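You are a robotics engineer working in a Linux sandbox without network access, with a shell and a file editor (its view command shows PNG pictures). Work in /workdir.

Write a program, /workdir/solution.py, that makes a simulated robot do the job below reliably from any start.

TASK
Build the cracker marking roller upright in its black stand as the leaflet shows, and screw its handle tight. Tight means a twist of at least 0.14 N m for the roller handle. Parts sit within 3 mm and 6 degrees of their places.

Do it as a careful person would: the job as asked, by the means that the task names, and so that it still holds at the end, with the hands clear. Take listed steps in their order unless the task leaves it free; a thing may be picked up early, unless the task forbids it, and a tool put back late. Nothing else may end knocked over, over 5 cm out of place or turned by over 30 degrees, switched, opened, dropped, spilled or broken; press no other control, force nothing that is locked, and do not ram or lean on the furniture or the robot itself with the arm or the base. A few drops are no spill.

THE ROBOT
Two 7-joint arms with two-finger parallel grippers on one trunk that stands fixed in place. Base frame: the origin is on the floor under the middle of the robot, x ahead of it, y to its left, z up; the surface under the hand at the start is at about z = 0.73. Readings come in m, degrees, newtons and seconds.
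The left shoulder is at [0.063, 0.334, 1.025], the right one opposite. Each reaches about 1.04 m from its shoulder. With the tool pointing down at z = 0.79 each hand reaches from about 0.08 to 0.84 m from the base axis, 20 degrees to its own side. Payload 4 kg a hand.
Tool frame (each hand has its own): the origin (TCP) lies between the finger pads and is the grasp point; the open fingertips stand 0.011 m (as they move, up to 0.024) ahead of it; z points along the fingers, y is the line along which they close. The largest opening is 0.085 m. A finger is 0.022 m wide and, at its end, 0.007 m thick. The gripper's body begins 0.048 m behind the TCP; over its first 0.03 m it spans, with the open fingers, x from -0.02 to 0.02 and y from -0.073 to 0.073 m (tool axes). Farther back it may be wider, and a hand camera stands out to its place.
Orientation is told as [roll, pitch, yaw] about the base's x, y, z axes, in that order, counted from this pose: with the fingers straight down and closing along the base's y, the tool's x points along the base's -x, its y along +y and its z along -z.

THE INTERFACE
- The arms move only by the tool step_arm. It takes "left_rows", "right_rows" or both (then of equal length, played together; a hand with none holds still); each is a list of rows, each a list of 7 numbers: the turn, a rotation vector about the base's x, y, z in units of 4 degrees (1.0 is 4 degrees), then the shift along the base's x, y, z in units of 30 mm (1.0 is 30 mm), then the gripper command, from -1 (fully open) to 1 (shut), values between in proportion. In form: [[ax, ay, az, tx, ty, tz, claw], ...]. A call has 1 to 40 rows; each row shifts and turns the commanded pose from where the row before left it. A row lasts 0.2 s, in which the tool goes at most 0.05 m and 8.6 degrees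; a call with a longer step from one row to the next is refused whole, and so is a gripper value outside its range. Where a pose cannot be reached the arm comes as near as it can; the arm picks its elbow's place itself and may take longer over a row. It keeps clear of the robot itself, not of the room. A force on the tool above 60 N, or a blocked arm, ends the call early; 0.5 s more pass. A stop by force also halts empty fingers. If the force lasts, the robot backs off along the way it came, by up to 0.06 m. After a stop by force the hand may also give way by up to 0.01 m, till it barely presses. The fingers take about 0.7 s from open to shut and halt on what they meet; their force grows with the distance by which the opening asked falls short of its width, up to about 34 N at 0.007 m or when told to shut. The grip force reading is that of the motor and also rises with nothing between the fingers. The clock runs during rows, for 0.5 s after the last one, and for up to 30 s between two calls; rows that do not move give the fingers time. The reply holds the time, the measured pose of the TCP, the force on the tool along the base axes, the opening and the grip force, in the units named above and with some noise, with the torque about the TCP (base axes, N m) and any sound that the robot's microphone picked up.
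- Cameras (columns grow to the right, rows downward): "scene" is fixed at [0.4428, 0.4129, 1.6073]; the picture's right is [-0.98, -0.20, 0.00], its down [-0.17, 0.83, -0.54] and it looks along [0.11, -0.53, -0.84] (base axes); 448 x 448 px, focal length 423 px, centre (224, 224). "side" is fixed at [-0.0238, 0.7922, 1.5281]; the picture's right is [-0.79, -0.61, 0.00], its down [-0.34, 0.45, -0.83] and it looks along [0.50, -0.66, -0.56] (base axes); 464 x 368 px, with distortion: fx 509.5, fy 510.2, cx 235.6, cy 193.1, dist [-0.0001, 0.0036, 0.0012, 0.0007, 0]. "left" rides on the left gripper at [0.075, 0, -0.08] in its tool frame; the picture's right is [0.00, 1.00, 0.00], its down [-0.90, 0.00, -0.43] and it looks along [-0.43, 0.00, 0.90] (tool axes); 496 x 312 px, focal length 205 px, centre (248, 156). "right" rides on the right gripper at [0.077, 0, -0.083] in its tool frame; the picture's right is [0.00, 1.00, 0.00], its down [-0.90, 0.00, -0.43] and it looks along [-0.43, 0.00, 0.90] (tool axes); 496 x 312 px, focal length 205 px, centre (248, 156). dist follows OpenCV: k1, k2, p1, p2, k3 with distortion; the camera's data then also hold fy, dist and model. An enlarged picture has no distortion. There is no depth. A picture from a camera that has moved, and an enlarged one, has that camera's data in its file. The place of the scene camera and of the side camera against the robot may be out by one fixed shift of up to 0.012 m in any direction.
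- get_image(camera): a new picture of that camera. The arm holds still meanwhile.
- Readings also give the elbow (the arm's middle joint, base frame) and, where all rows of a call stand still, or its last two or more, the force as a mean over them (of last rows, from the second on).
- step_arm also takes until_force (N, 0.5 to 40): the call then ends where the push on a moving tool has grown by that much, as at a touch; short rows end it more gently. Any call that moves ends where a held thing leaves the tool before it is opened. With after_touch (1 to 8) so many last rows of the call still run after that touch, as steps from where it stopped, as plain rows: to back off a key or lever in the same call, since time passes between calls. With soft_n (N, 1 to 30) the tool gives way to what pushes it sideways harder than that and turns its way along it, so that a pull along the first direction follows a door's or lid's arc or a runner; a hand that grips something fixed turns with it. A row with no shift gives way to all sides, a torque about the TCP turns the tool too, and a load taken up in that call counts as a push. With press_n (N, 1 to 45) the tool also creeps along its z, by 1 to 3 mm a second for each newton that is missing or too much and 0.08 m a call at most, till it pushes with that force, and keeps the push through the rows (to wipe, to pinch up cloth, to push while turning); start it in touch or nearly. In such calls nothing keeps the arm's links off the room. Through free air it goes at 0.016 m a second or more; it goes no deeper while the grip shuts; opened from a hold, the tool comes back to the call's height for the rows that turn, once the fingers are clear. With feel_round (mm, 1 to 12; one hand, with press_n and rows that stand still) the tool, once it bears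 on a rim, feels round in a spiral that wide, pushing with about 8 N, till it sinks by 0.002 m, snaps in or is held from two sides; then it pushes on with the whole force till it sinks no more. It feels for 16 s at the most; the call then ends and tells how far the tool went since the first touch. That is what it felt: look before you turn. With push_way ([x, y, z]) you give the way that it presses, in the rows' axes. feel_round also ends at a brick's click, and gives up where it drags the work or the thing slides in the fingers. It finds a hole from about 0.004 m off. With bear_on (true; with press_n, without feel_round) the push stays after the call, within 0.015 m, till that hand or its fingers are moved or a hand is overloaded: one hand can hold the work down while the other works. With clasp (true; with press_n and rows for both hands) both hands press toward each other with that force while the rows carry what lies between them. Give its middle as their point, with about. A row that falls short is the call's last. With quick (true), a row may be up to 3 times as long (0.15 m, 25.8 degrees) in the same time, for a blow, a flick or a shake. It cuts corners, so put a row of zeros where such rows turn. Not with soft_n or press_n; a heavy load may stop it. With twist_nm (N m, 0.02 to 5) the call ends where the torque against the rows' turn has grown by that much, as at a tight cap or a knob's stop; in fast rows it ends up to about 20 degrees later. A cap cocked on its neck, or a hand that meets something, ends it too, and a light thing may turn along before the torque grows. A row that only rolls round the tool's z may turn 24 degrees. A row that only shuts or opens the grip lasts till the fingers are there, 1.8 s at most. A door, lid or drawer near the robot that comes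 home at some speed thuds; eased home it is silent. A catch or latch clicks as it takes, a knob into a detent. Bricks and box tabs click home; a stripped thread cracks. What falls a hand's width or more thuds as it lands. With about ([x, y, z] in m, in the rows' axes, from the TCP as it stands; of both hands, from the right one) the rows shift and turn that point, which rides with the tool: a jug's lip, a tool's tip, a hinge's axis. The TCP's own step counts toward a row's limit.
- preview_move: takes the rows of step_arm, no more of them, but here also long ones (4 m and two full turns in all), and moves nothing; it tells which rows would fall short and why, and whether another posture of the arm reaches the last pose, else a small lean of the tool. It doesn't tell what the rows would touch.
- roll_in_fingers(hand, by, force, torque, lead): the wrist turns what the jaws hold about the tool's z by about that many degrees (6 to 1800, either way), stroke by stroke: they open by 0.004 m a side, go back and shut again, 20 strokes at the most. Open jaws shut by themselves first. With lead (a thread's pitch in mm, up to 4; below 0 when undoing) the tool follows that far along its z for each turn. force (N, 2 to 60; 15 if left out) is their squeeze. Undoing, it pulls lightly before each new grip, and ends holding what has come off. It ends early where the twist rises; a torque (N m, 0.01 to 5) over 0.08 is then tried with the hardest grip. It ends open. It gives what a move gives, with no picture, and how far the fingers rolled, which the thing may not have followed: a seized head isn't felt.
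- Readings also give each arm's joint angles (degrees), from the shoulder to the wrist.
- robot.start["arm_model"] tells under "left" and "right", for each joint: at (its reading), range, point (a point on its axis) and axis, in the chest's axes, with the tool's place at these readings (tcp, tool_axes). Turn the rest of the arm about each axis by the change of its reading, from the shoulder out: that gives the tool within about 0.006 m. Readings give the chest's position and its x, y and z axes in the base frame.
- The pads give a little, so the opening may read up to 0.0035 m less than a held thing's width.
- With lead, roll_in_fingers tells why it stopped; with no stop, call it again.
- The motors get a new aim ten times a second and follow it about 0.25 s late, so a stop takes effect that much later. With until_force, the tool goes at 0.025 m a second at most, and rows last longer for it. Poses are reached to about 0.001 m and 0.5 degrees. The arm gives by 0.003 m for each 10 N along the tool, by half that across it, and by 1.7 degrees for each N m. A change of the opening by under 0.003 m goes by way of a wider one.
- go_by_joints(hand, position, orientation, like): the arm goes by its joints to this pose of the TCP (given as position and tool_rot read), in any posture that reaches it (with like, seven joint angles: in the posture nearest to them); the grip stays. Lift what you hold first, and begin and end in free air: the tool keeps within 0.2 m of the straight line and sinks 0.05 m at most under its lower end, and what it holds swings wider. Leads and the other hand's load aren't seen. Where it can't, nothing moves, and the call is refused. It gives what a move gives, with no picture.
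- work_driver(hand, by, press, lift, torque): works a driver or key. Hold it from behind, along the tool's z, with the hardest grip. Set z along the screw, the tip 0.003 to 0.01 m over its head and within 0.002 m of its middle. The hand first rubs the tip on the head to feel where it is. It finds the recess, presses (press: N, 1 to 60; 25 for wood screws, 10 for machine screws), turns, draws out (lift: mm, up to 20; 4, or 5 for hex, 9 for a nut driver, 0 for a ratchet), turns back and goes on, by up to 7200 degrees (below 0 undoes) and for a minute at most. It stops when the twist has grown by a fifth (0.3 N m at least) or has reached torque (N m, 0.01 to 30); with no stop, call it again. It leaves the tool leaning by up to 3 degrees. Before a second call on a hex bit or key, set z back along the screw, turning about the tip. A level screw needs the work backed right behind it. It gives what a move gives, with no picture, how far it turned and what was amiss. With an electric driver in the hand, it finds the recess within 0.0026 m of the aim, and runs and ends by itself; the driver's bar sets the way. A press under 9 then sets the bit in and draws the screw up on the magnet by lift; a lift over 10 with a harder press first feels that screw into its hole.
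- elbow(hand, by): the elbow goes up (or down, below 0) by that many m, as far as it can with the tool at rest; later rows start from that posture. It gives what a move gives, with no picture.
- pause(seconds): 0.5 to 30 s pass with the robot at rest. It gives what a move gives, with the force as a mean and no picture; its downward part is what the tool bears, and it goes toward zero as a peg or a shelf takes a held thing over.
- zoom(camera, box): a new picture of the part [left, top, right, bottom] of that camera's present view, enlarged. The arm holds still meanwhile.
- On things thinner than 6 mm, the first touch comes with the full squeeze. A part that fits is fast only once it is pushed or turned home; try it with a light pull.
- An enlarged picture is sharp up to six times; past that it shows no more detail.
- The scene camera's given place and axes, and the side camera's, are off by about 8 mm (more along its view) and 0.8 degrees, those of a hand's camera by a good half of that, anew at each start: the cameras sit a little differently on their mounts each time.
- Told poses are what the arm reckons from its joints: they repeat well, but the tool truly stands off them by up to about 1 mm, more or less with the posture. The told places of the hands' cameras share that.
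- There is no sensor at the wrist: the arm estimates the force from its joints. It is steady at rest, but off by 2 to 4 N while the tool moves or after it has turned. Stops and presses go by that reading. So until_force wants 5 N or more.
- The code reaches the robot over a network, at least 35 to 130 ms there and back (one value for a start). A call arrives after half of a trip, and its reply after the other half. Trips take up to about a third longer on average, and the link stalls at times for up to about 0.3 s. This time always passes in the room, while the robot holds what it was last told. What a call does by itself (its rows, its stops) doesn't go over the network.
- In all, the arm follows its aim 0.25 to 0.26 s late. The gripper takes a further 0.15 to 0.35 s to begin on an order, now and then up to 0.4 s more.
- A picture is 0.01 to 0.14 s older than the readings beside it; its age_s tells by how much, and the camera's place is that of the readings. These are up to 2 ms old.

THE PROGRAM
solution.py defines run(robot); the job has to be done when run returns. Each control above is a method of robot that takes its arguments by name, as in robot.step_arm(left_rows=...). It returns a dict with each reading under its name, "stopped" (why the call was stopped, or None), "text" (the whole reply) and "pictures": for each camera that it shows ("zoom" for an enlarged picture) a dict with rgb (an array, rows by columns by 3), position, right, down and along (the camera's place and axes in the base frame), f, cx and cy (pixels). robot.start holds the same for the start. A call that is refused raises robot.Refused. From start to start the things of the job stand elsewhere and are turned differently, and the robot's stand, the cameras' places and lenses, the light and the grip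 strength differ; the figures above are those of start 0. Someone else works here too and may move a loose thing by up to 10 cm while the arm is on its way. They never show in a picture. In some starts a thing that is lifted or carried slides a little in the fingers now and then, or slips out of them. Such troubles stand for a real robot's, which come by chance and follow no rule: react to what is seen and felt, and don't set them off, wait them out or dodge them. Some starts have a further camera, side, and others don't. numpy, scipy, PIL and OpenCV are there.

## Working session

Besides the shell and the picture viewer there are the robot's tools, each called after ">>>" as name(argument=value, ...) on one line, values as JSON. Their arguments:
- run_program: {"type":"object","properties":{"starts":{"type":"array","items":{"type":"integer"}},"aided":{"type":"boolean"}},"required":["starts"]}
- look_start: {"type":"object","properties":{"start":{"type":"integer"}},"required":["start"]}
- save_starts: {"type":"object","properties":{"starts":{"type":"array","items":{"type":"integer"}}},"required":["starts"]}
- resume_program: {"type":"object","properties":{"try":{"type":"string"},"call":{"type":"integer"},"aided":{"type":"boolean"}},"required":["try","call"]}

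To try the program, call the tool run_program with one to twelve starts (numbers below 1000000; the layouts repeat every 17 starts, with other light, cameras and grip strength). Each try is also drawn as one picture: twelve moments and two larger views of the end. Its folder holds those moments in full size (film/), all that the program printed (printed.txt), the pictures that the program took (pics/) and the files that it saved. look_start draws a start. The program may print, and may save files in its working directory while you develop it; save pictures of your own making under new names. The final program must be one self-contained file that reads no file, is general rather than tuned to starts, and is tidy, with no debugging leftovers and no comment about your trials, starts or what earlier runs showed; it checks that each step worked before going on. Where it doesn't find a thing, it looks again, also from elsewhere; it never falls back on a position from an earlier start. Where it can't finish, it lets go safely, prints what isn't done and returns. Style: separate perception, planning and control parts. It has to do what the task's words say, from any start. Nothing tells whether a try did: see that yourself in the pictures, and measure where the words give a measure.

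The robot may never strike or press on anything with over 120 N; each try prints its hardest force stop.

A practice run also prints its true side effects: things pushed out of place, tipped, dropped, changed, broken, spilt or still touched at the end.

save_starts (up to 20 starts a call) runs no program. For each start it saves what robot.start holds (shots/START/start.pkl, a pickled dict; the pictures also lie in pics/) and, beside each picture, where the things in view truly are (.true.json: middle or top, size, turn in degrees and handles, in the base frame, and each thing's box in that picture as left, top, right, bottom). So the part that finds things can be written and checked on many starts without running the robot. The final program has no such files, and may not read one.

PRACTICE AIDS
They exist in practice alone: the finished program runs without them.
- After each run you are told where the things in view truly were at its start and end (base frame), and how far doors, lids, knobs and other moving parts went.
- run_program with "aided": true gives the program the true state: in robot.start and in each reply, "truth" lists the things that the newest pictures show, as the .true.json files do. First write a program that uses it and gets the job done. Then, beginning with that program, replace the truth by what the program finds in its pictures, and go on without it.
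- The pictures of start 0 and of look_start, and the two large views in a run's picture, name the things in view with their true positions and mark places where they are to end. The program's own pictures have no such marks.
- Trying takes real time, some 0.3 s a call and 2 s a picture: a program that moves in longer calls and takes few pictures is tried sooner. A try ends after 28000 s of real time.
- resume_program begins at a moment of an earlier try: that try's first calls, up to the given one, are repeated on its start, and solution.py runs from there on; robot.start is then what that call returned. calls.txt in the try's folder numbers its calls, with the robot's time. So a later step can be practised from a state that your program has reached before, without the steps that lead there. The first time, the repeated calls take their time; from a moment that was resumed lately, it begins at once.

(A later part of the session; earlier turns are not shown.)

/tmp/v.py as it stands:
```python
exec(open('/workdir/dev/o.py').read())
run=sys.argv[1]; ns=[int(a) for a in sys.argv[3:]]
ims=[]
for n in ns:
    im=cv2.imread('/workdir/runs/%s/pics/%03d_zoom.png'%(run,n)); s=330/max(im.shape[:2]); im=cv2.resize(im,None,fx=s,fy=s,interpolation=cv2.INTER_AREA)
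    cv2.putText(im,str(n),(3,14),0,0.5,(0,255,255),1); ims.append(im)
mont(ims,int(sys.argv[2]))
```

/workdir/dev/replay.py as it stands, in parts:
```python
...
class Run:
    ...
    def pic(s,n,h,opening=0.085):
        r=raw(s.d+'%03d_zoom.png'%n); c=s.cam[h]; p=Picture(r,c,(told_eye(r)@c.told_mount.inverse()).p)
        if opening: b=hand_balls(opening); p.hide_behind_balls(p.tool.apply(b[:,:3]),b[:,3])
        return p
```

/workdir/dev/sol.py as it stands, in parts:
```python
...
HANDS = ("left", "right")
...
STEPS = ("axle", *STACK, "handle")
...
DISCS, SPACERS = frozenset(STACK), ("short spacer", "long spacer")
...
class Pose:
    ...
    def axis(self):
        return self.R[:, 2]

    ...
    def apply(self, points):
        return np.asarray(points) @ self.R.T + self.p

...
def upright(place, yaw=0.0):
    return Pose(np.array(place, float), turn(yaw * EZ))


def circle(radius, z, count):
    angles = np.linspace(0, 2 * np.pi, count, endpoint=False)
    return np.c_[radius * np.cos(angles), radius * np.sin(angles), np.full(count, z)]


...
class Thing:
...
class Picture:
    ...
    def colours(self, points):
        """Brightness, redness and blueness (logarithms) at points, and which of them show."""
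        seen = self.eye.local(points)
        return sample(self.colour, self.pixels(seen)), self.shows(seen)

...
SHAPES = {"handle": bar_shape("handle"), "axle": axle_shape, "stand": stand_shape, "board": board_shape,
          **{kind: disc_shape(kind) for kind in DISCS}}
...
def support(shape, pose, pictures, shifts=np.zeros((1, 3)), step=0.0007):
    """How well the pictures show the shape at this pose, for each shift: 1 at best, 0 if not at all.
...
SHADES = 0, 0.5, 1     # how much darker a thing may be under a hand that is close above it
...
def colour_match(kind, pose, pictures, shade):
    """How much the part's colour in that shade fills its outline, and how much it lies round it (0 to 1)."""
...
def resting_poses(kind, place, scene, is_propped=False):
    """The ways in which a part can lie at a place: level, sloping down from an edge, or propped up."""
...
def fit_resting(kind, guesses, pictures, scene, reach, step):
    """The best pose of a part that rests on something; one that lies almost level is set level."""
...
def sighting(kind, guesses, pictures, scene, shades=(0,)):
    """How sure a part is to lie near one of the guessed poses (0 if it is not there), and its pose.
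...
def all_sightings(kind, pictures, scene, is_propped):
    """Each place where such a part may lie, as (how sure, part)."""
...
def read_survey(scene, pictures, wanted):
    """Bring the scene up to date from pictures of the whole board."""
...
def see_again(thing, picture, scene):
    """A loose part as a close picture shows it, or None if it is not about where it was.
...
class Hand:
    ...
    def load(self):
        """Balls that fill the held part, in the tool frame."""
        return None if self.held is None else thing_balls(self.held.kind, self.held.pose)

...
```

>>> run_program(starts=[4007,20402,22105,23811,25515,27216,28912,30607,32304,34000,35713,37414])

```text
start 4007: the program ran to its end; ended at 883 s after 420 calls; force stops 0; side effects: none; picture: runs/031_start4007/film.png
truly, at the start (base frame, m): roller stand middle [0.489, -0.095, 0.76], turned 5.0 degrees; roller axle middle [0.38, -0.07, 0.752], turned 91.0 degrees; guide ring middle [0.621, -0.166, 0.745], turned -156.0 degrees; short spacer middle [0.394, 0.289, 0.746], turned -165.0 degrees; marking wheel middle [0.517, 0.305, 0.744], turned 16.0 degrees; long spacer middle [0.345, -0.223, 0.751], turned 7.0 degrees; marking wheel middle [0.312, -0.296, 0.743], turned -27.0 degrees; long spacer middle [0.576, 0.012, 0.751], turned 98.0 degrees; marking wheel middle [0.652, 0.219, 0.741], turned 41.0 degrees; short spacer middle [0.47, -0.263, 0.746], turned 145.0 degrees; guide ring middle [0.437, 0.17, 0.745], turned -64.0 degrees; roller handle middle [0.619, -0.047, 0.77], turned -128.0 degrees; grey prep board middle [0.48, -0.06, 0.735], turned -90.0 degrees; leaflet middle [0.823, -0.031, 0.863], turned -92.0 degrees; red cloth middle [0.689, -0.564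, 0.735], its own corners [[0.824, -0.494, 0.731], [0.817, -0.639, 0.731], [0.567, -0.665, 0.731], [0.559, -0.528, 0.731]], 56% lying open
truly, at the end (base frame, m): roller stand middle [0.489, -0.095, 0.76], turned 5.0 degrees; roller axle middle [0.489, -0.095, 0.846], turned 3.0 degrees; guide ring middle [0.489, -0.095, 0.924], turned -136.0 degrees; short spacer middle [0.489, -0.095, 0.913], turned 123.0 degrees; marking wheel middle [0.489, -0.095, 0.868], turned -61.0 degrees; long spacer middle [0.489, -0.095, 0.884], turned 44.0 degrees; marking wheel middle [0.489, -0.095, 0.901], turned 102.0 degrees; long spacer middle [0.489, -0.095, 0.851], turned 89.0 degrees; marking wheel middle [0.489, -0.094, 0.834], turned -63.0 degrees; short spacer middle [0.489, -0.095, 0.822], turned 150.0 degrees; guide ring middle [0.489, -0.095, 0.811], turned -45.0 degrees; roller handle middle [0.489, -0.095, 0.961], turned -102.0 degrees; red cloth middle [0.689, -0.564, 0.735], its own corners [[0.824, -0.494, 0.731], [0.817, -0.639, 0.731], [0.567, -0.665, 0.731], [0.559, -0.528, 0.731]], 56% lying open
Step 1: the axle is in place.
Step 2: the guide ring is in place.
Step 3: the short spacer is in place.
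Step 4: the marking wheel is in place.
Step 5: the long spacer is in place.
With the marking wheel: the marking wheel has left the fingers.
Step 6: the marking wheel is in place.
Step 7: the long spacer is in place.
Step 8: the marking wheel is in place.
Step 9: the short spacer is in place.
Step 10: the guide ring is in place.
The handle bears a twist of 0.42 N m.
Step 11: the handle is in place.
The roller is built.

start 20402: the program ran to its end; ended at 827 s after 403 calls; force stops 0; side effects: none; picture: runs/031_start20402/film.png
truly, at the start (base frame, m): roller stand middle [0.464, 0.01, 0.76], turned -91.0 degrees; roller axle middle [0.378, -0.069, 0.752], turned 88.0 degrees; guide ring middle [0.453, -0.304, 0.745], turned -46.0 degrees; short spacer middle [0.515, 0.126, 0.746], turned 10.0 degrees; marking wheel middle [0.327, 0.169, 0.746], turned 28.0 degrees; long spacer middle [0.54, -0.383, 0.751], turned -72.0 degrees; marking wheel middle [0.641, -0.36, 0.744], turned -115.0 degrees; long spacer middle [0.65, -0.235, 0.746], turned 166.0 degrees; marking wheel middle [0.634, 0.011, 0.746], turned -145.0 degrees; short spacer middle [0.469, -0.424, 0.744], turned -169.0 degrees; guide ring middle [0.35, 0.279, 0.745], turned -151.0 degrees; roller handle middle [0.507, -0.232, 0.77], turned 165.0 degrees; grey prep board middle [0.478, -0.059, 0.735], turned -90.0 degrees; red cloth middle [0.689, -0.564, 0.735], its own corners [[0.824, -0.494, 0.731], [0.817, -0.639, 0.731], [0.567, -0.665, 0.731], [0.559, -0.528, 0.731]], 56% lying open
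truly, at the end (base frame, m): roller stand middle [0.464, 0.01, 0.76], turned -91.0 degrees; roller axle middle [0.464, 0.01, 0.846], turned -94.0 degrees; guide ring middle [0.464, 0.01, 0.924], turned -47.0 degrees; short spacer middle [0.464, 0.01, 0.822], turned 6.0 degrees; marking wheel middle [0.463, 0.01, 0.901], turned 13.0 degrees; long spacer middle [0.464, 0.01, 0.884], turned 14.0 degrees; marking wheel middle [0.463, 0.009, 0.868], turned -16.0 degrees; long spacer middle [0.463, 0.01, 0.851], turned -91.0 degrees; marking wheel middle [0.464, 0.01, 0.834], turned -179.0 degrees; short spacer middle [0.463, 0.01, 0.913], turned 13.0 degrees; guide ring middle [0.463, 0.01, 0.811], turned -140.0 degrees; roller handle middle [0.464, 0.01, 0.961], turned 176.0 degrees; red cloth middle [0.689, -0.564, 0.735], its own corners [[0.824, -0.494, 0.731], [0.817, -0.639, 0.731], [0.567, -0.665, 0.731], [0.559, -0.528, 0.731]], 56% lying open
Step 1: the axle is in place.
Step 2: the guide ring is in place.
Step 3: the short spacer is in place.
Step 4: the marking wheel is in place.
Step 5: the long spacer is in place.
Step 6: the marking wheel is in place.
Step 7: the long spacer is in place.
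Step 8: the marking wheel is in place.
Step 9: the short spacer is in place.
Step 10: the guide ring is in place.
The handle bears a twist of 0.65 N m.
Step 11: the handle is in place.
The roller is built.

start 22105: the program ran to its end; ended at 1504 s after 494 calls; force stops 0; side effects: none; picture: runs/031_start22105/film.png
truly, at the start (base frame, m): roller stand middle [0.686, 0.038, 0.76], turned 75.0 degrees; roller axle middle [0.482, -0.058, 0.752], turned 102.0 degrees; guide ring middle [0.672, -0.152, 0.745], turned 31.0 degrees; short spacer middle [0.559, 0.059, 0.746], turned 84.0 degrees; marking wheel middle [0.423, 0.132, 0.746], turned -47.0 degrees; long spacer middle [0.589, -0.405, 0.751], turned 24.0 degrees; marking wheel middle [0.552, -0.26, 0.746], turned 62.0 degrees; long spacer middle [0.754, 0.242, 0.746], turned -69.0 degrees; marking wheel middle [0.668, 0.218, 0.746], turned -24.0 degrees; short spacer middle [0.418, -0.322, 0.744], turned 117.0 degrees; guide ring middle [0.413, 0.256, 0.743], turned 53.0 degrees; roller handle middle [0.613, -0.222, 0.77], turned -177.0 degrees; grey prep board middle [0.582, -0.048, 0.735], turned -90.0 degrees
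truly, at the end (base frame, m): roller stand middle [0.686, 0.038, 0.76], turned 75.0 degrees; roller axle middle [0.686, 0.038, 0.846], turned -15.0 degrees; guide ring middle [0.685, 0.038, 0.811], turned 62.0 degrees; short spacer middle [0.686, 0.038, 0.822], turned 98.0 degrees; marking wheel middle [0.686, 0.038, 0.868], turned -90.0 degrees; long spacer middle [0.686, 0.038, 0.851], turned 116.0 degrees; marking wheel middle [0.552, -0.26, 0.746], turned 62.0 degrees; long spacer middle [0.754, 0.242, 0.746], turned -69.0 degrees; marking wheel middle [0.686, 0.037, 0.834], turned -54.0 degrees; short spacer middle [0.418, -0.322, 0.744], turned 117.0 degrees; guide ring middle [0.413, 0.256, 0.743], turned 53.0 degrees; roller handle middle [0.613, -0.222, 0.77], turned -177.0 degrees; spice jar middle [0.273, -0.523, 1.34], turned -177.0 degrees
Step 1: the axle is in place.
Step 2: the guide ring is in place.
Step 3: the short spacer is in place.
Step 4: the marking wheel is in place.
Step 5: the long spacer is in place.
Step 6: the marking wheel is in place.
With the long spacer: the long spacer is no longer where it was.
With the long spacer: the long spacer is no longer where it was.
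With the long spacer: no long spacer is to be seen.
With the long spacer: no long spacer is to be seen.
With the long spacer: no long spacer is to be seen.
With the long spacer: no long spacer is to be seen.
With the long spacer: no long spacer is to be seen.
Not done; still to be mounted: long spacer, marking wheel, short spacer, guide ring, handle.

start 23811: the program ran to its end; ended at 935 s after 448 calls; force stops 0; side effects: none; picture: runs/031_start23811/film.png
truly, at the start (base frame, m): roller stand middle [0.615, -0.072, 0.76], turned 5.0 degrees; roller axle middle [0.38, -0.12, 0.752], turned 105.0 degrees; guide ring middle [0.468, -0.233, 0.745], turned -133.0 degrees; short spacer middle [0.339, 0.173, 0.746], turned -122.0 degrees; marking wheel middle [0.474, -0.004, 0.746], turned 11.0 degrees; long spacer middle [0.445, -0.111, 0.751], turned -137.0 degrees; marking wheel middle [0.622, -0.348, 0.746], turned -105.0 degrees; long spacer middle [0.514, -0.137, 0.751], turned -62.0 degrees; marking wheel middle [0.632, 0.219, 0.746], turned -141.0 degrees; short spacer middle [0.504, -0.475, 0.744], turned 154.0 degrees; guide ring middle [0.635, 0.099, 0.745], turned 172.0 degrees; roller handle middle [0.352, -0.273, 0.77], turned 169.0 degrees; grey prep board middle [0.48, -0.11, 0.735], turned -90.0 degrees; spice jar middle [0.37, -0.573, 1.34], turned 168.0 degrees; red cloth middle [0.69, -0.614, 0.735], its own corners [[0.825, -0.543, 0.731], [0.818, -0.689, 0.731], [0.567, -0.714, 0.731], [0.56, -0.578, 0.731]], 56% lying open
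truly, at the end (base frame, m): roller stand middle [0.615, -0.072, 0.76], turned 4.0 degrees; roller axle middle [0.615, -0.072, 0.846], turned -88.0 degrees; guide ring middle [0.615, -0.072, 0.924], turned -102.0 degrees; short spacer middle [0.616, -0.072, 0.822], turned 180.0 degrees; marking wheel middle [0.615, -0.071, 0.834], turned -31.0 degrees; long spacer middle [0.616, -0.072, 0.884], turned -90.0 degrees; marking wheel middle [0.615, -0.072, 0.901], turned -75.0 degrees; long spacer middle [0.615, -0.072, 0.851], turned -73.0 degrees; marking wheel middle [0.615, -0.072, 0.868], turned 176.0 degrees; short spacer middle [0.615, -0.072, 0.913], turned -73.0 degrees; guide ring middle [0.615, -0.072, 0.811], turned 143.0 degrees; roller handle middle [0.615, -0.072, 0.961], turned 62.0 degrees; spice jar middle [0.37, -0.573, 1.34], turned 168.0 degrees; spice jar middle [0.276, -0.569, 1.34], turned -167.0 degrees; lid middle [0.37, -0.573, 1.384], turned 168.0 degrees; grey prep board middle [0.48, -0.11, 0.735], turned -90.0 degrees
Step 1: the axle is in place.
Step 2: the guide ring is in place.
Step 3: the short spacer is in place.
Step 4: the marking wheel is in place.
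Step 5: the long spacer is in place.
With the marking wheel: the marking wheel is no longer where it was.
Step 6: the marking wheel is in place.
Step 7: the long spacer is in place.
Step 8: the marking wheel is in place.
Step 9: the short spacer is in place.
Step 10: the guide ring is in place.
The handle bears a twist of 0.70 N m.
Step 11: the handle is in place.
The roller is built.

start 25515: the program ran to its end; ended at 821 s after 396 calls; force stops 0; side effects: none; picture: runs/031_start25515/film.png
truly, at the start (base frame, m): roller stand middle [0.708, -0.034, 0.76], turned -102.0 degrees; roller axle middle [0.48, -0.07, 0.752], turned 104.0 degrees; guide ring middle [0.714, -0.395, 0.745], turned 24.0 degrees; short spacer middle [0.439, 0.156, 0.746], turned 0.0 degrees; marking wheel middle [0.568, 0.241, 0.746], turned 61.0 degrees; long spacer middle [0.649, -0.18, 0.751], turned 132.0 degrees; marking wheel middle [0.417, -0.338, 0.745], turned -109.0 degrees; long spacer middle [0.591, -0.031, 0.751], turned 2.0 degrees; marking wheel middle [0.427, 0.08, 0.746], turned 3.0 degrees; short spacer middle [0.737, 0.095, 0.746], turned -121.0 degrees; guide ring middle [0.715, 0.19, 0.745], turned 7.0 degrees; roller handle middle [0.73, -0.23, 0.77], turned -51.0 degrees; grey prep board middle [0.58, -0.06, 0.735], turned -90.0 degrees; spice jar middle [0.47, -0.523, 1.34], turned 168.0 degrees; spice jar middle [0.376, -0.519, 1.34], turned -167.0 degrees; lid middle [0.47, -0.523, 1.384], turned 168.0 degrees
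truly, at the end (base frame, m): roller stand middle [0.708, -0.034, 0.76], turned -102.0 degrees; roller axle middle [0.708, -0.034, 0.846], turned -14.0 degrees; guide ring middle [0.708, -0.034, 0.924], turned 86.0 degrees; short spacer middle [0.708, -0.034, 0.913], turned 1.0 degrees; marking wheel middle [0.708, -0.034, 0.834], turned 22.0 degrees; long spacer middle [0.708, -0.034, 0.851], turned 153.0 degrees; marking wheel middle [0.708, -0.034, 0.901], turned 56.0 degrees; long spacer middle [0.708, -0.033, 0.884], turned 31.0 degrees; marking wheel middle [0.708, -0.034, 0.868], turned -72.0 degrees; short spacer middle [0.708, -0.033, 0.822], turned -120.0 degrees; guide ring middle [0.708, -0.034, 0.811], turned 10.0 degrees; roller handle middle [0.708, -0.034, 0.961], turned -29.0 degrees; spice jar middle [0.376, -0.519, 1.34], turned -167.0 degrees; spice jar middle [0.47, -0.523, 1.34], turned 168.0 degrees; spice jar middle [0.273, -0.522, 1.34], turned -177.0 degrees; lid middle [0.376, -0.519, 1.384], turned -167.0 degrees
Step 1: the axle is in place.
Step 2: the guide ring is in place.
Step 3: the short spacer is in place.
Step 4: the marking wheel is in place.
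Step 5: the long spacer is in place.
Step 6: the marking wheel is in place.
Step 7: the long spacer is in place.
Step 8: the marking wheel is in place.
Step 9: the short spacer is in place.
Step 10: the guide ring is in place.
The handle bears a twist of 0.41 N m.
Step 11: the handle is in place.
The roller is built.

start 27216: the program ran to its end; ended at 803 s after 403 calls; force stops 0; side effects: none; picture: runs/031_start27216/film.png
truly, at the start (base frame, m): roller stand middle [0.521, -0.102, 0.76], turned -133.0 degrees; roller axle middle [0.33, -0.12, 0.752], turned 100.0 degrees; guide ring middle [0.306, -0.359, 0.745], turned 10.0 degrees; short spacer middle [0.392, 0.249, 0.746], turned 35.0 degrees; marking wheel middle [0.321, 0.063, 0.746], turned 143.0 degrees; long spacer middle [0.283, -0.242, 0.751], turned -100.0 degrees; marking wheel middle [0.458, -0.459, 0.746], turned -174.0 degrees; long spacer middle [0.417, 0.175, 0.751], turned 117.0 degrees; marking wheel middle [0.532, 0.223, 0.746], turned 99.0 degrees; short spacer middle [0.529, -0.358, 0.746], turned -15.0 degrees; guide ring middle [0.573, 0.11, 0.745], turned 175.0 degrees; roller handle middle [0.537, -0.441, 0.77], turned 88.0 degrees; grey prep board middle [0.43, -0.11, 0.735], turned -90.0 degrees; spice jar middle [0.32, -0.573, 1.34], turned 168.0 degrees; red cloth middle [0.64, -0.614, 0.735], its own corners [[0.775, -0.543, 0.731], [0.768, -0.689, 0.731], [0.517, -0.714, 0.731], [0.51, -0.578, 0.731]], 56% lying open; leaflet middle [0.773, -0.169, 0.863], turned -104.0 degrees
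truly, at the end (base frame, m): roller stand middle [0.521, -0.102, 0.76], turned -133.0 degrees; roller axle middle [0.521, -0.102, 0.846], turned -45.0 degrees; guide ring middle [0.521, -0.102, 0.924], turned 130.0 degrees; short spacer middle [0.521, -0.102, 0.913], turned -15.0 degrees; marking wheel middle [0.521, -0.101, 0.868], turned 146.0 degrees; long spacer middle [0.521, -0.102, 0.884], turned -52.0 degrees; marking wheel middle [0.521, -0.101, 0.901], turned -54.0 degrees; long spacer middle [0.521, -0.102, 0.851], turned 85.0 degrees; marking wheel middle [0.521, -0.101, 0.834], turned 53.0 degrees; short spacer middle [0.521, -0.102, 0.822], turned 29.0 degrees; guide ring middle [0.521, -0.102, 0.811], turned 175.0 degrees; roller handle middle [0.521, -0.102, 0.961], turned 135.0 degrees; red cloth middle [0.64, -0.614, 0.735], its own corners [[0.775, -0.543, 0.731], [0.768, -0.689, 0.731], [0.517, -0.714, 0.731], [0.51, -0.578, 0.731]], 56% lying open; spice jar middle [0.32, -0.573, 1.34], turned 168.0 degrees; leaflet middle [0.773, -0.169, 0.863], turned -104.0 degrees; grey prep board middle [0.43, -0.11, 0.735], turned -90.0 degrees
Step 1: the axle is in place.
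Step 2: the guide ring is in place.
Step 3: the short spacer is in place.
Step 4: the marking wheel is in place.
Step 5: the long spacer is in place.
Step 6: the marking wheel is in place.
Step 7: the long spacer is in place.
Step 8: the marking wheel is in place.
Step 9: the short spacer is in place.
Step 10: the guide ring is in place.
The handle bears a twist of 0.40 N m.
Step 11: the handle is in place.
The roller is built.

start 28912: the program ran to its end; ended at 905 s after 440 calls; force stops 0; side effects: none; picture: runs/031_start28912/film.png
truly, at the start (base frame, m): roller stand middle [0.489, -0.095, 0.76], turned 5.0 degrees; roller axle middle [0.38, -0.07, 0.752], turned 91.0 degrees; guide ring middle [0.621, -0.166, 0.745], turned -156.0 degrees; short spacer middle [0.394, 0.289, 0.746], turned -165.0 degrees; marking wheel middle [0.517, 0.305, 0.744], turned 16.0 degrees; long spacer middle [0.345, -0.223, 0.751], turned 7.0 degrees; marking wheel middle [0.312, -0.296, 0.743], turned -27.0 degrees; long spacer middle [0.576, 0.012, 0.751], turned 98.0 degrees; marking wheel middle [0.652, 0.219, 0.741], turned 41.0 degrees; short spacer middle [0.47, -0.263, 0.746], turned 145.0 degrees; guide ring middle [0.437, 0.17, 0.745], turned -64.0 degrees; roller handle middle [0.619, -0.047, 0.77], turned -128.0 degrees; grey prep board middle [0.48, -0.06, 0.735], turned -90.0 degrees; red cloth middle [0.69, -0.564, 0.735], its own corners [[0.825, -0.493, 0.731], [0.818, -0.639, 0.731], [0.567, -0.664, 0.731], [0.56, -0.528, 0.731]], 56% lying open
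truly, at the end (base frame, m): roller stand middle [0.489, -0.095, 0.76], turned 5.0 degrees; roller axle middle [0.489, -0.095, 0.846], turned 3.0 degrees; guide ring middle [0.489, -0.094, 0.924], turned -159.0 degrees; short spacer middle [0.489, -0.095, 0.822], turned 163.0 degrees; marking wheel middle [0.489, -0.095, 0.868], turned -102.0 degrees; long spacer middle [0.489, -0.095, 0.884], turned 42.0 degrees; marking wheel middle [0.489, -0.095, 0.901], turned 100.0 degrees; long spacer middle [0.489, -0.094, 0.851], turned 86.0 degrees; marking wheel middle [0.489, -0.094, 0.834], turned -49.0 degrees; short spacer middle [0.489, -0.095, 0.913], turned -150.0 degrees; guide ring middle [0.489, -0.095, 0.811], turned -60.0 degrees; roller handle middle [0.489, -0.095, 0.961], turned -102.0 degrees; red cloth middle [0.69, -0.564, 0.735], its own corners [[0.825, -0.493, 0.731], [0.818, -0.639, 0.731], [0.567, -0.664, 0.731], [0.56, -0.528, 0.731]], 56% lying open
Step 1: the axle is in place.
Step 2: the guide ring is in place.
With the short spacer: the fingers shut to 0.000 m, which is not the short spacer.
Step 3: the short spacer is in place.
Step 4: the marking wheel is in place.
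Step 5: the long spacer is in place.
Step 6: the marking wheel is in place.
Step 7: the long spacer is in place.
Step 8: the marking wheel is in place.
Step 9: the short spacer is in place.
Step 10: the guide ring is in place.
The handle bears a twist of 0.31 N m.
Step 11: the handle is in place.
The roller is built.

start 30607: the program ran to its end; ended at 896 s after 432 calls; force stops 0; side effects: none; picture: runs/031_start30607/film.png
truly, at the start (base frame, m): roller stand middle [0.682, -0.301, 0.76], turned 3.0 degrees; roller axle middle [0.471, -0.074, 0.752], turned 101.0 degrees; guide ring middle [0.557, -0.364, 0.745], turned -20.0 degrees; short spacer middle [0.664, 0.246, 0.746], turned 59.0 degrees; marking wheel middle [0.548, 0.107, 0.746], turned -39.0 degrees; long spacer middle [0.739, -0.203, 0.748], turned 99.0 degrees; marking wheel middle [0.565, -0.236, 0.746], turned -57.0 degrees; long spacer middle [0.72, -0.086, 0.751], turned -113.0 degrees; marking wheel middle [0.406, 0.207, 0.743], turned 55.0 degrees; short spacer middle [0.426, -0.324, 0.746], turned -5.0 degrees; guide ring middle [0.42, 0.115, 0.745], turned 98.0 degrees; roller handle middle [0.764, 0.097, 0.742], turned 52.0 degrees; grey prep board middle [0.571, -0.065, 0.735], turned -91.0 degrees; red cloth middle [0.79, -0.564, 0.735], its own corners [[0.925, -0.493, 0.731], [0.918, -0.639, 0.731], [0.667, -0.664, 0.731], [0.66, -0.528, 0.731]], 56% lying open
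truly, at the end (base frame, m): roller stand middle [0.682, -0.301, 0.76], turned 2.0 degrees; roller axle middle [0.682, -0.301, 0.846], turned -90.0 degrees; guide ring middle [0.682, -0.3, 0.811], turned -11.0 degrees; short spacer middle [0.682, -0.301, 0.913], turned -31.0 degrees; marking wheel middle [0.682, -0.301, 0.868], turned -64.0 degrees; long spacer middle [0.682, -0.301, 0.884], turned 6.0 degrees; marking wheel middle [0.682, -0.301, 0.834], turned -43.0 degrees; long spacer middle [0.682, -0.301, 0.851], turned -145.0 degrees; marking wheel middle [0.682, -0.301, 0.901], turned -129.0 degrees; short spacer middle [0.682, -0.301, 0.822], turned 38.0 degrees; guide ring middle [0.682, -0.301, 0.924], turned 91.0 degrees; roller handle middle [0.682, -0.301, 0.961], turned 120.0 degrees
Step 1: the axle is in place.
Step 2: the guide ring is in place.
Step 3: the short spacer is in place.
Step 4: the marking wheel is in place.
Step 5: the long spacer is in place.
Step 6: the marking wheel is in place.
Step 7: the long spacer is in place.
Step 8: the marking wheel is in place.
Step 9: the short spacer is in place.
Step 10: the guide ring is in place.
The handle bears a twist of 0.59 N m.
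Step 11: the handle is in place.
The roller is built.

start 32304: the program ran to its end; ended at 786 s after 392 calls; force stops 0; side effects: none; picture: runs/031_start32304/film.png
truly, at the start (base frame, m): roller stand middle [0.548, -0.087, 0.76], turned 71.0 degrees; roller axle middle [0.43, -0.12, 0.752], turned 92.0 degrees; guide ring middle [0.43, -0.465, 0.745], turned 93.0 degrees; short spacer middle [0.663, -0.062, 0.746], turned -179.0 degrees; marking wheel middle [0.506, 0.185, 0.746], turned 103.0 degrees; long spacer middle [0.7, -0.168, 0.747], turned 76.0 degrees; marking wheel middle [0.621, -0.459, 0.746], turned -114.0 degrees; long spacer middle [0.361, 0.133, 0.748], turned -18.0 degrees; marking wheel middle [0.409, 0.221, 0.746], turned -169.0 degrees; short spacer middle [0.528, -0.486, 0.741], turned -149.0 degrees; guide ring middle [0.487, 0.075, 0.745], turned 114.0 degrees; roller handle middle [0.354, -0.188, 0.76], turned -71.0 degrees; spice jar middle [0.419, -0.573, 1.34], turned 168.0 degrees; spice jar middle [0.326, -0.569, 1.34], turned -167.0 degrees; lid middle [0.326, -0.569, 1.384], turned -167.0 degrees; spice jar middle [0.223, -0.573, 1.34], turned -177.0 degrees
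truly, at the end (base frame, m): roller stand middle [0.548, -0.087, 0.76], turned 71.0 degrees; roller axle middle [0.548, -0.087, 0.846], turned -112.0 degrees; guide ring middle [0.548, -0.088, 0.924], turned -155.0 degrees; short spacer middle [0.548, -0.088, 0.913], turned 158.0 degrees; marking wheel middle [0.548, -0.088, 0.868], turned 112.0 degrees; long spacer middle [0.548, -0.087, 0.851], turned 172.0 degrees; marking wheel middle [0.548, -0.088, 0.901], turned -46.0 degrees; long spacer middle [0.548, -0.088, 0.884], turned -172.0 degrees; marking wheel middle [0.548, -0.087, 0.834], turned 155.0 degrees; short spacer middle [0.548, -0.088, 0.822], turned -78.0 degrees; guide ring middle [0.548, -0.087, 0.811], turned 139.0 degrees; roller handle middle [0.548, -0.087, 0.961], turned -82.0 degrees; spice jar middle [0.419, -0.573, 1.34], turned 168.0 degrees; spice jar middle [0.326, -0.569, 1.34], turned -167.0 degrees; spice jar middle [0.223, -0.573, 1.34], turned -177.0 degrees; lid middle [0.326, -0.569, 1.384], turned -167.0 degrees
Step 1: the axle is in place.
Step 2: the guide ring is in place.
Step 3: the short spacer is in place.
Step 4: the marking wheel is in place.
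Step 5: the long spacer is in place.
Step 6: the marking wheel is in place.
Step 7: the long spacer is in place.
Step 8: the marking wheel is in place.
Step 9: the short spacer is in place.
Step 10: the guide ring is in place.
The handle bears a twist of 0.37 N m.
Step 11: the handle is in place.
The roller is built.

start 34000: the program ran to its end; ended at 1008 s after 464 calls; force stops 0; side effects: none; picture: runs/031_start34000/film.png
truly, at the start (base frame, m): roller stand middle [0.656, -0.075, 0.76], turned -19.0 degrees; roller axle middle [0.48, -0.07, 0.752], turned 98.0 degrees; guide ring middle [0.712, -0.344, 0.745], turned 115.0 degrees; short spacer middle [0.457, 0.109, 0.746], turned -84.0 degrees; marking wheel middle [0.573, 0.042, 0.746], turned -163.0 degrees; long spacer middle [0.44, -0.279, 0.751], turned -31.0 degrees; marking wheel middle [0.648, -0.235, 0.746], turned -126.0 degrees; long spacer middle [0.714, 0.138, 0.751], turned 122.0 degrees; marking wheel middle [0.421, 0.19, 0.746], turned 28.0 degrees; short spacer middle [0.603, -0.359, 0.746], turned 144.0 degrees; guide ring middle [0.545, 0.135, 0.745], turned 120.0 degrees; roller handle middle [0.802, -0.09, 0.742], turned 41.0 degrees; grey prep board middle [0.58, -0.06, 0.735], turned -90.0 degrees
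truly, at the end (base frame, m): roller stand middle [0.656, -0.075, 0.76], turned -19.0 degrees; roller axle middle [0.656, -0.075, 0.846], turned -111.0 degrees; guide ring middle [0.657, -0.075, 0.924], turned 157.0 degrees; short spacer middle [0.657, -0.075, 0.913], turned -128.0 degrees; marking wheel middle [0.656, -0.075, 0.834], turned -170.0 degrees; long spacer middle [0.656, -0.075, 0.884], turned 37.0 degrees; marking wheel middle [0.656, -0.074, 0.868], turned -89.0 degrees; long spacer middle [0.657, -0.075, 0.851], turned 114.0 degrees; marking wheel middle [0.657, -0.075, 0.901], turned -23.0 degrees; short spacer middle [0.656, -0.074, 0.822], turned -165.0 degrees; guide ring middle [0.656, -0.075, 0.811], turned 142.0 degrees; roller handle middle [0.656, -0.075, 0.961], turned 84.0 degrees
Step 1: the axle is in place.
Step 2: the guide ring is in place.
Step 3: the short spacer is in place.
Step 4: the marking wheel is in place.
Step 5: the long spacer is in place.
Step 6: the marking wheel is in place.
Step 7: the long spacer is in place.
Step 8: the marking wheel is in place.
Step 9: the short spacer is in place.
With the guide ring: the guide ring has left the fingers.
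Step 10: the guide ring is in place.
The handle bears a twist of 0.47 N m.
Step 11: the handle is in place.
The roller is built.

start 35713: the program ran to its end; ended at 873 s after 418 calls; force stops 0; side effects: none; picture: runs/031_start35713/film.png
truly, at the start (base frame, m): roller stand middle [0.546, -0.11, 0.76], turned 119.0 degrees; roller axle middle [0.43, -0.17, 0.752], turned 91.0 degrees; guide ring middle [0.391, -0.34, 0.745], turned 154.0 degrees; short spacer middle [0.651, 0.018, 0.746], turned -116.0 degrees; marking wheel middle [0.477, 0.195, 0.746], turned 130.0 degrees; long spacer middle [0.36, -0.095, 0.747], turned 179.0 degrees; marking wheel middle [0.574, -0.488, 0.746], turned -177.0 degrees; long spacer middle [0.705, -0.237, 0.746], turned 48.0 degrees; marking wheel middle [0.53, 0.067, 0.746], turned 33.0 degrees; short spacer middle [0.521, -0.405, 0.746], turned 30.0 degrees; guide ring middle [0.671, 0.143, 0.745], turned 95.0 degrees; roller handle middle [0.402, -0.015, 0.77], turned 142.0 degrees; spice jar middle [0.42, -0.623, 1.34], turned 168.0 degrees; spice jar middle [0.326, -0.619, 1.34], turned -167.0 degrees; grey prep board middle [0.53, -0.16, 0.735], turned -90.0 degrees; lid middle [0.42, -0.623, 1.384], turned 168.0 degrees
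truly, at the end (base frame, m): roller stand middle [0.546, -0.11, 0.76], turned 119.0 degrees; roller axle middle [0.546, -0.11, 0.846], turned 27.0 degrees; guide ring middle [0.546, -0.11, 0.924], turned 114.0 degrees; short spacer middle [0.546, -0.11, 0.822], turned -118.0 degrees; marking wheel middle [0.546, -0.11, 0.868], turned 155.0 degrees; long spacer middle [0.546, -0.11, 0.851], turned -121.0 degrees; marking wheel middle [0.546, -0.11, 0.901], turned -124.0 degrees; long spacer middle [0.546, -0.11, 0.884], turned 131.0 degrees; marking wheel middle [0.546, -0.11, 0.834], turned 44.0 degrees; short spacer middle [0.546, -0.11, 0.913], turned 41.0 degrees; guide ring middle [0.546, -0.109, 0.811], turned 76.0 degrees; roller handle middle [0.546, -0.11, 0.961], turned 117.0 degrees; spice jar middle [0.42, -0.623, 1.34], turned 168.0 degrees; spice jar middle [0.326, -0.619, 1.34], turned -167.0 degrees; lid middle [0.42, -0.623, 1.384], turned 168.0 degrees; lid middle [0.326, -0.619, 1.384], turned -167.0 degrees
truly, parts that move: white cracker carton right side turns from 90 (shut) to 0 (open) degrees: 0 at the start, 0 to 0 on the way, 0 at the end; white cracker carton right front ear turns from 90 (shut) to 0 (open) degrees: -0 at the start, -0 to -0 on the way, -0 at the end
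Step 1: the axle is in place.
With the guide ring: the guide ring has left the fingers.
Step 2: the guide ring is in place.
Step 3: the short spacer is in place.
Step 4: the marking wheel is in place.
Step 5: the long spacer is in place.
Step 6: the marking wheel is in place.
Step 7: the long spacer is in place.
Step 8: the marking wheel is in place.
Step 9: the short spacer is in place.
Step 10: the guide ring is in place.
The handle bears a twist of 0.69 N m.
Step 11: the handle is in place.
The roller is built.

start 37414: the program ran to its end; ended at 823 s after 414 calls; force stops 0; side effects: none; picture: runs/031_start37414/film.png
truly, at the start (base frame, m): roller stand middle [0.513, -0.012, 0.76], turned -88.0 degrees; roller axle middle [0.283, -0.123, 0.752], turned 104.0 degrees; guide ring middle [0.351, -0.484, 0.742], turned -108.0 degrees; short spacer middle [0.317, 0.03, 0.746], turned -110.0 degrees; marking wheel middle [0.497, 0.099, 0.746], turned 14.0 degrees; long spacer middle [0.209, -0.059, 0.746], turned 163.0 degrees; marking wheel middle [0.533, -0.178, 0.746], turned -166.0 degrees; long spacer middle [0.216, 0.088, 0.747], turned -123.0 degrees; marking wheel middle [0.382, -0.118, 0.746], turned 68.0 degrees; short spacer middle [0.381, -0.024, 0.746], turned -41.0 degrees; guide ring middle [0.509, 0.218, 0.745], turned 133.0 degrees; roller handle middle [0.309, -0.413, 0.77], turned -22.0 degrees; leaflet middle [0.726, -0.175, 0.863], turned -77.0 degrees; grey prep board middle [0.383, -0.115, 0.735], turned -91.0 degrees; cream cloth middle [0.607, 0.4, 0.739], its own corners [[0.484, 0.305, 0.731], [0.491, 0.456, 0.731], [0.729, 0.501, 0.731], [0.728, 0.34, 0.731]], 43% lying open
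truly, at the end (base frame, m): roller stand middle [0.513, -0.013, 0.76], turned -89.0 degrees; roller axle middle [0.513, -0.013, 0.846], turned -91.0 degrees; guide ring middle [0.513, -0.013, 0.924], turned 44.0 degrees; short spacer middle [0.513, -0.013, 0.913], turned -168.0 degrees; marking wheel middle [0.513, -0.012, 0.834], turned 29.0 degrees; long spacer middle [0.512, -0.013, 0.851], turned -91.0 degrees; marking wheel middle [0.513, -0.013, 0.901], turned -121.0 degrees; long spacer middle [0.513, -0.013, 0.884], turned 89.0 degrees; marking wheel middle [0.512, -0.013, 0.868], turned 97.0 degrees; short spacer middle [0.513, -0.013, 0.822], turned -10.0 degrees; guide ring middle [0.513, -0.012, 0.811], turned 132.0 degrees; roller handle middle [0.513, -0.013, 0.961], turned 104.0 degrees; red cloth middle [0.59, -0.614, 0.735], its own corners [[0.725, -0.543, 0.731], [0.718, -0.689, 0.731], [0.467, -0.714, 0.731], [0.46, -0.578, 0.731]], 56% lying open; cream cloth middle [0.607, 0.4, 0.739], its own corners [[0.484, 0.305, 0.731], [0.491, 0.456, 0.731], [0.729, 0.501, 0.731], [0.728, 0.34, 0.731]], 43% lying open; spice jar middle [0.27, -0.573, 1.34], turned 168.0 degrees; leaflet middle [0.726, -0.175, 0.863], turned -77.0 degrees
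Step 1: the axle is in place.
Step 2: the guide ring is in place.
Step 3: the short spacer is in place.
Step 4: the marking wheel is in place.
Step 5: the long spacer is in place.
Step 6: the marking wheel is in place.
Step 7: the long spacer is in place.
Step 8: the marking wheel is in place.
Step 9: the short spacer is in place.
Step 10: the guide ring is in place.
The handle bears a twist of 0.67 N m.
Step 11: the handle is in place.
The roller is built.
```

```bash
cd /workdir && ls runs/031_start22105/pics | grep zoom.png | cut -c1-3 | tr '\n' ' '; echo; python3 /tmp/v.py 031_start22105 4 010 015 022 027 $(ls runs/031_start22105/pics | grep zoom.png | cut -c1-3 | sed -n '38,49p')
```

```text
001 009 010 014 015 022 023 027 028 035 048 050 057 066 074 079 081 091 098 104 107 110 117 125 131 134 136 143 150 155 159 161 170 177 182 185 188 195 203 207 210 215 219 225 228 234 237 245 248 252 257 260 266 269 274 278 284 287 292 295 302 306 310 313 318 321 327 330 335 338 344 347 352 355 362 366 369 373 378 381 387 390 395 398 405 408 413 416 423 427 430 433 438 442 448 451 456 460 465 468 473 476 483 487 490 493 498 501 508 511 516 519 524 528 533 536 542 546 
```

>>> save_starts(starts=[22105])

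```text
shots/22105: start.pkl, pics/000_scene.true.json, pics/000_right.true.json, pics/000_left.true.json, pics/000_side.true.json
```

View /tmp/m.png

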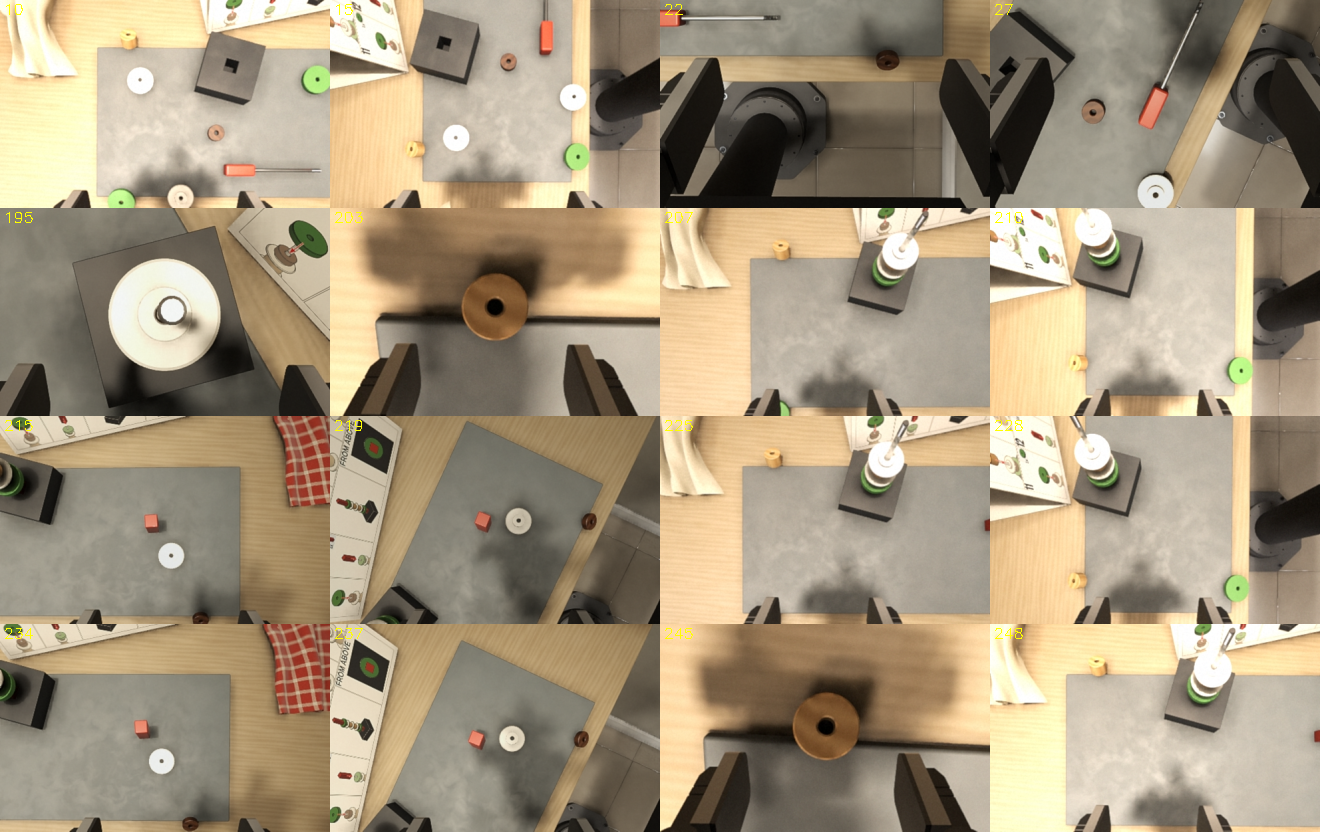

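```bash
cd /workdir && cat > /tmp/r.py <<'E'
exec(open('/workdir/dev/replay.py').read())
R=Run('031_start22105',pickle.load(open('/workdir/shots/22105/start.pkl','rb')))
sc=R.scene
print({h:R.cam[h].grey for h in HANDS})
def survey(ns):
    pics=[R.pic(n,h) for n,h in zip(ns,('left','left','right','right'))]
    sc.mounted=list(STEPS[:6]); read_survey(sc,pics,STEPS[6:])
    S=sorted(all_sightings('long spacer',pics,sc,False),key=lambda e:-e[0])[:2]
    for s,t in S: print('  survey',ns[0],round(float(s),2),t.pose.p,t.pose.axis,np.round(colour_match(t.kind,t.pose,pics,0),2),round(float(support(SHAPES[t.kind],t.pose,pics)[0]),2), [p.colours(t.pose.apply(circle(0.010,0.011*np.sign(t.pose.axis[2]),12)))[0].mean(0) for p in pics[:2]])
    print({h:R.cam[h].grey for h in HANDS})
def close(n):
    h='left'
    p=R.pic(n,h,0.055)
    th=Thing('long spacer',upright([0.754,0.242,0.746]))
    g=[th.pose,*resting_poses(th.kind,th.pose.p,sc)]
    s,pose=sighting(th.kind,g,[p],sc,SHADES)
    print(n,see_again(th,p,sc) is not None,round(float(s),2),pose.p,pose.axis,fit_resting(th.kind,g,[p],sc,0.015,0.003)[0])
    for k in SPACERS: print('  ',k,[np.round(colour_match(k,pose,[p],sh),2) for sh in SHADES])
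    c,_=p.colours(pose.apply(circle(0.010,0.011*np.sign(pose.axis[2]),12))); print('   ',c.mean(0))
close(203); survey((207,210,215,219)); survey((225,228,234,237)); close(245); survey((248,252,257,260))
E
python3 /tmp/r.py
```

```text
{'left': array([ 5.2691,  0.0518, -0.0863], dtype=float32), 'right': array([ 5.0137,  0.0225, -0.0982], dtype=float32)}
203 False 0.0 [0.7556 0.2426 0.7478] [0.3914 0.0008 0.9202] 0.8884530996825193
   short spacer [array([0.18, 0.22], dtype=float32), array([0.17, 0.23], dtype=float32), array([0.08, 0.15], dtype=float32)]
   long spacer [array([0.  , 0.03], dtype=float32), array([0.01, 0.1 ], dtype=float32), array([0.01, 0.11], dtype=float32)]
    [-0.7512  0.3017 -0.4248]
  survey 207 0.61 [0.7545 0.2425 0.7484] [0.38   0.0217 0.9248] [0.28 0.41] 0.66 [array([ 0.1578,  0.1349, -0.3401], dtype=float32), array([ 0.0731, -0.0208, -0.3365], dtype=float32)]
  survey 207 0.0 [0.4463 0.0346 0.757 ] [-0.332   0.9433 -0.    ] [0.2  0.22] 0.11 [array([-0.423 ,  0.0254, -0.0221], dtype=float32), array([-0.0129, -0.0068,  0.0035], dtype=float32)]
{'left': array([ 5.3426,  0.0498, -0.0855], dtype=float32), 'right': array([ 4.8255,  0.023 , -0.0974], dtype=float32)}
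  survey 225 0.76 [0.7546 0.2427 0.7482] [0.3808 0.0237 0.9243] [0.44 0.2 ] 0.66 [array([ 0.1654,  0.1424, -0.3396], dtype=float32), array([ 0.1174,  0.0623, -0.3375], dtype=float32)]
  survey 225 0.75 [0.7546 0.2426 0.7485] [0.3668 0.0534 0.9287] [0.44 0.2 ] 0.66 [array([ 0.1626,  0.144 , -0.3434], dtype=float32), array([ 0.1138,  0.0653, -0.3406], dtype=float32)]
{'left': array([ 5.2432,  0.0502, -0.0856], dtype=float32), 'right': array([ 4.9475,  0.0226, -0.0972], dtype=float32)}
245 False 0.0 [0.7559 0.2423 0.7478] [0.3518 0.0224 0.9358] 0.8893469289664199
   short spacer [array([0.16, 0.24], dtype=float32), array([0.16, 0.25], dtype=float32), array([0.08, 0.17], dtype=float32)]
   long spacer [array([0.  , 0.02], dtype=float32), array([0.02, 0.09], dtype=float32), array([0.03, 0.12], dtype=float32)]
    [-0.761   0.2991 -0.4297]
  survey 248 0.79 [0.7545 0.2425 0.7482] [0.3855 0.0163 0.9225] [0.63 0.26] 0.64 [array([ 0.1055, -0.0199, -0.3362], dtype=float32), array([ 0.1291,  0.094 , -0.3405], dtype=float32)]
  survey 248 0.0 [0.6883 0.4459 0.747 ] [ 0.997   0.0777 -0.    ] [0.17 0.27] 0.23 [array([-0.0245,  0.0384, -0.1391], dtype=float32), array([ 0.0325,  0.1257, -0.1878], dtype=float32)]
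{'left': array([ 5.2088,  0.0497, -0.0856], dtype=float32), 'right': array([ 5.0183,  0.0225, -0.0981], dtype=float32)}
```

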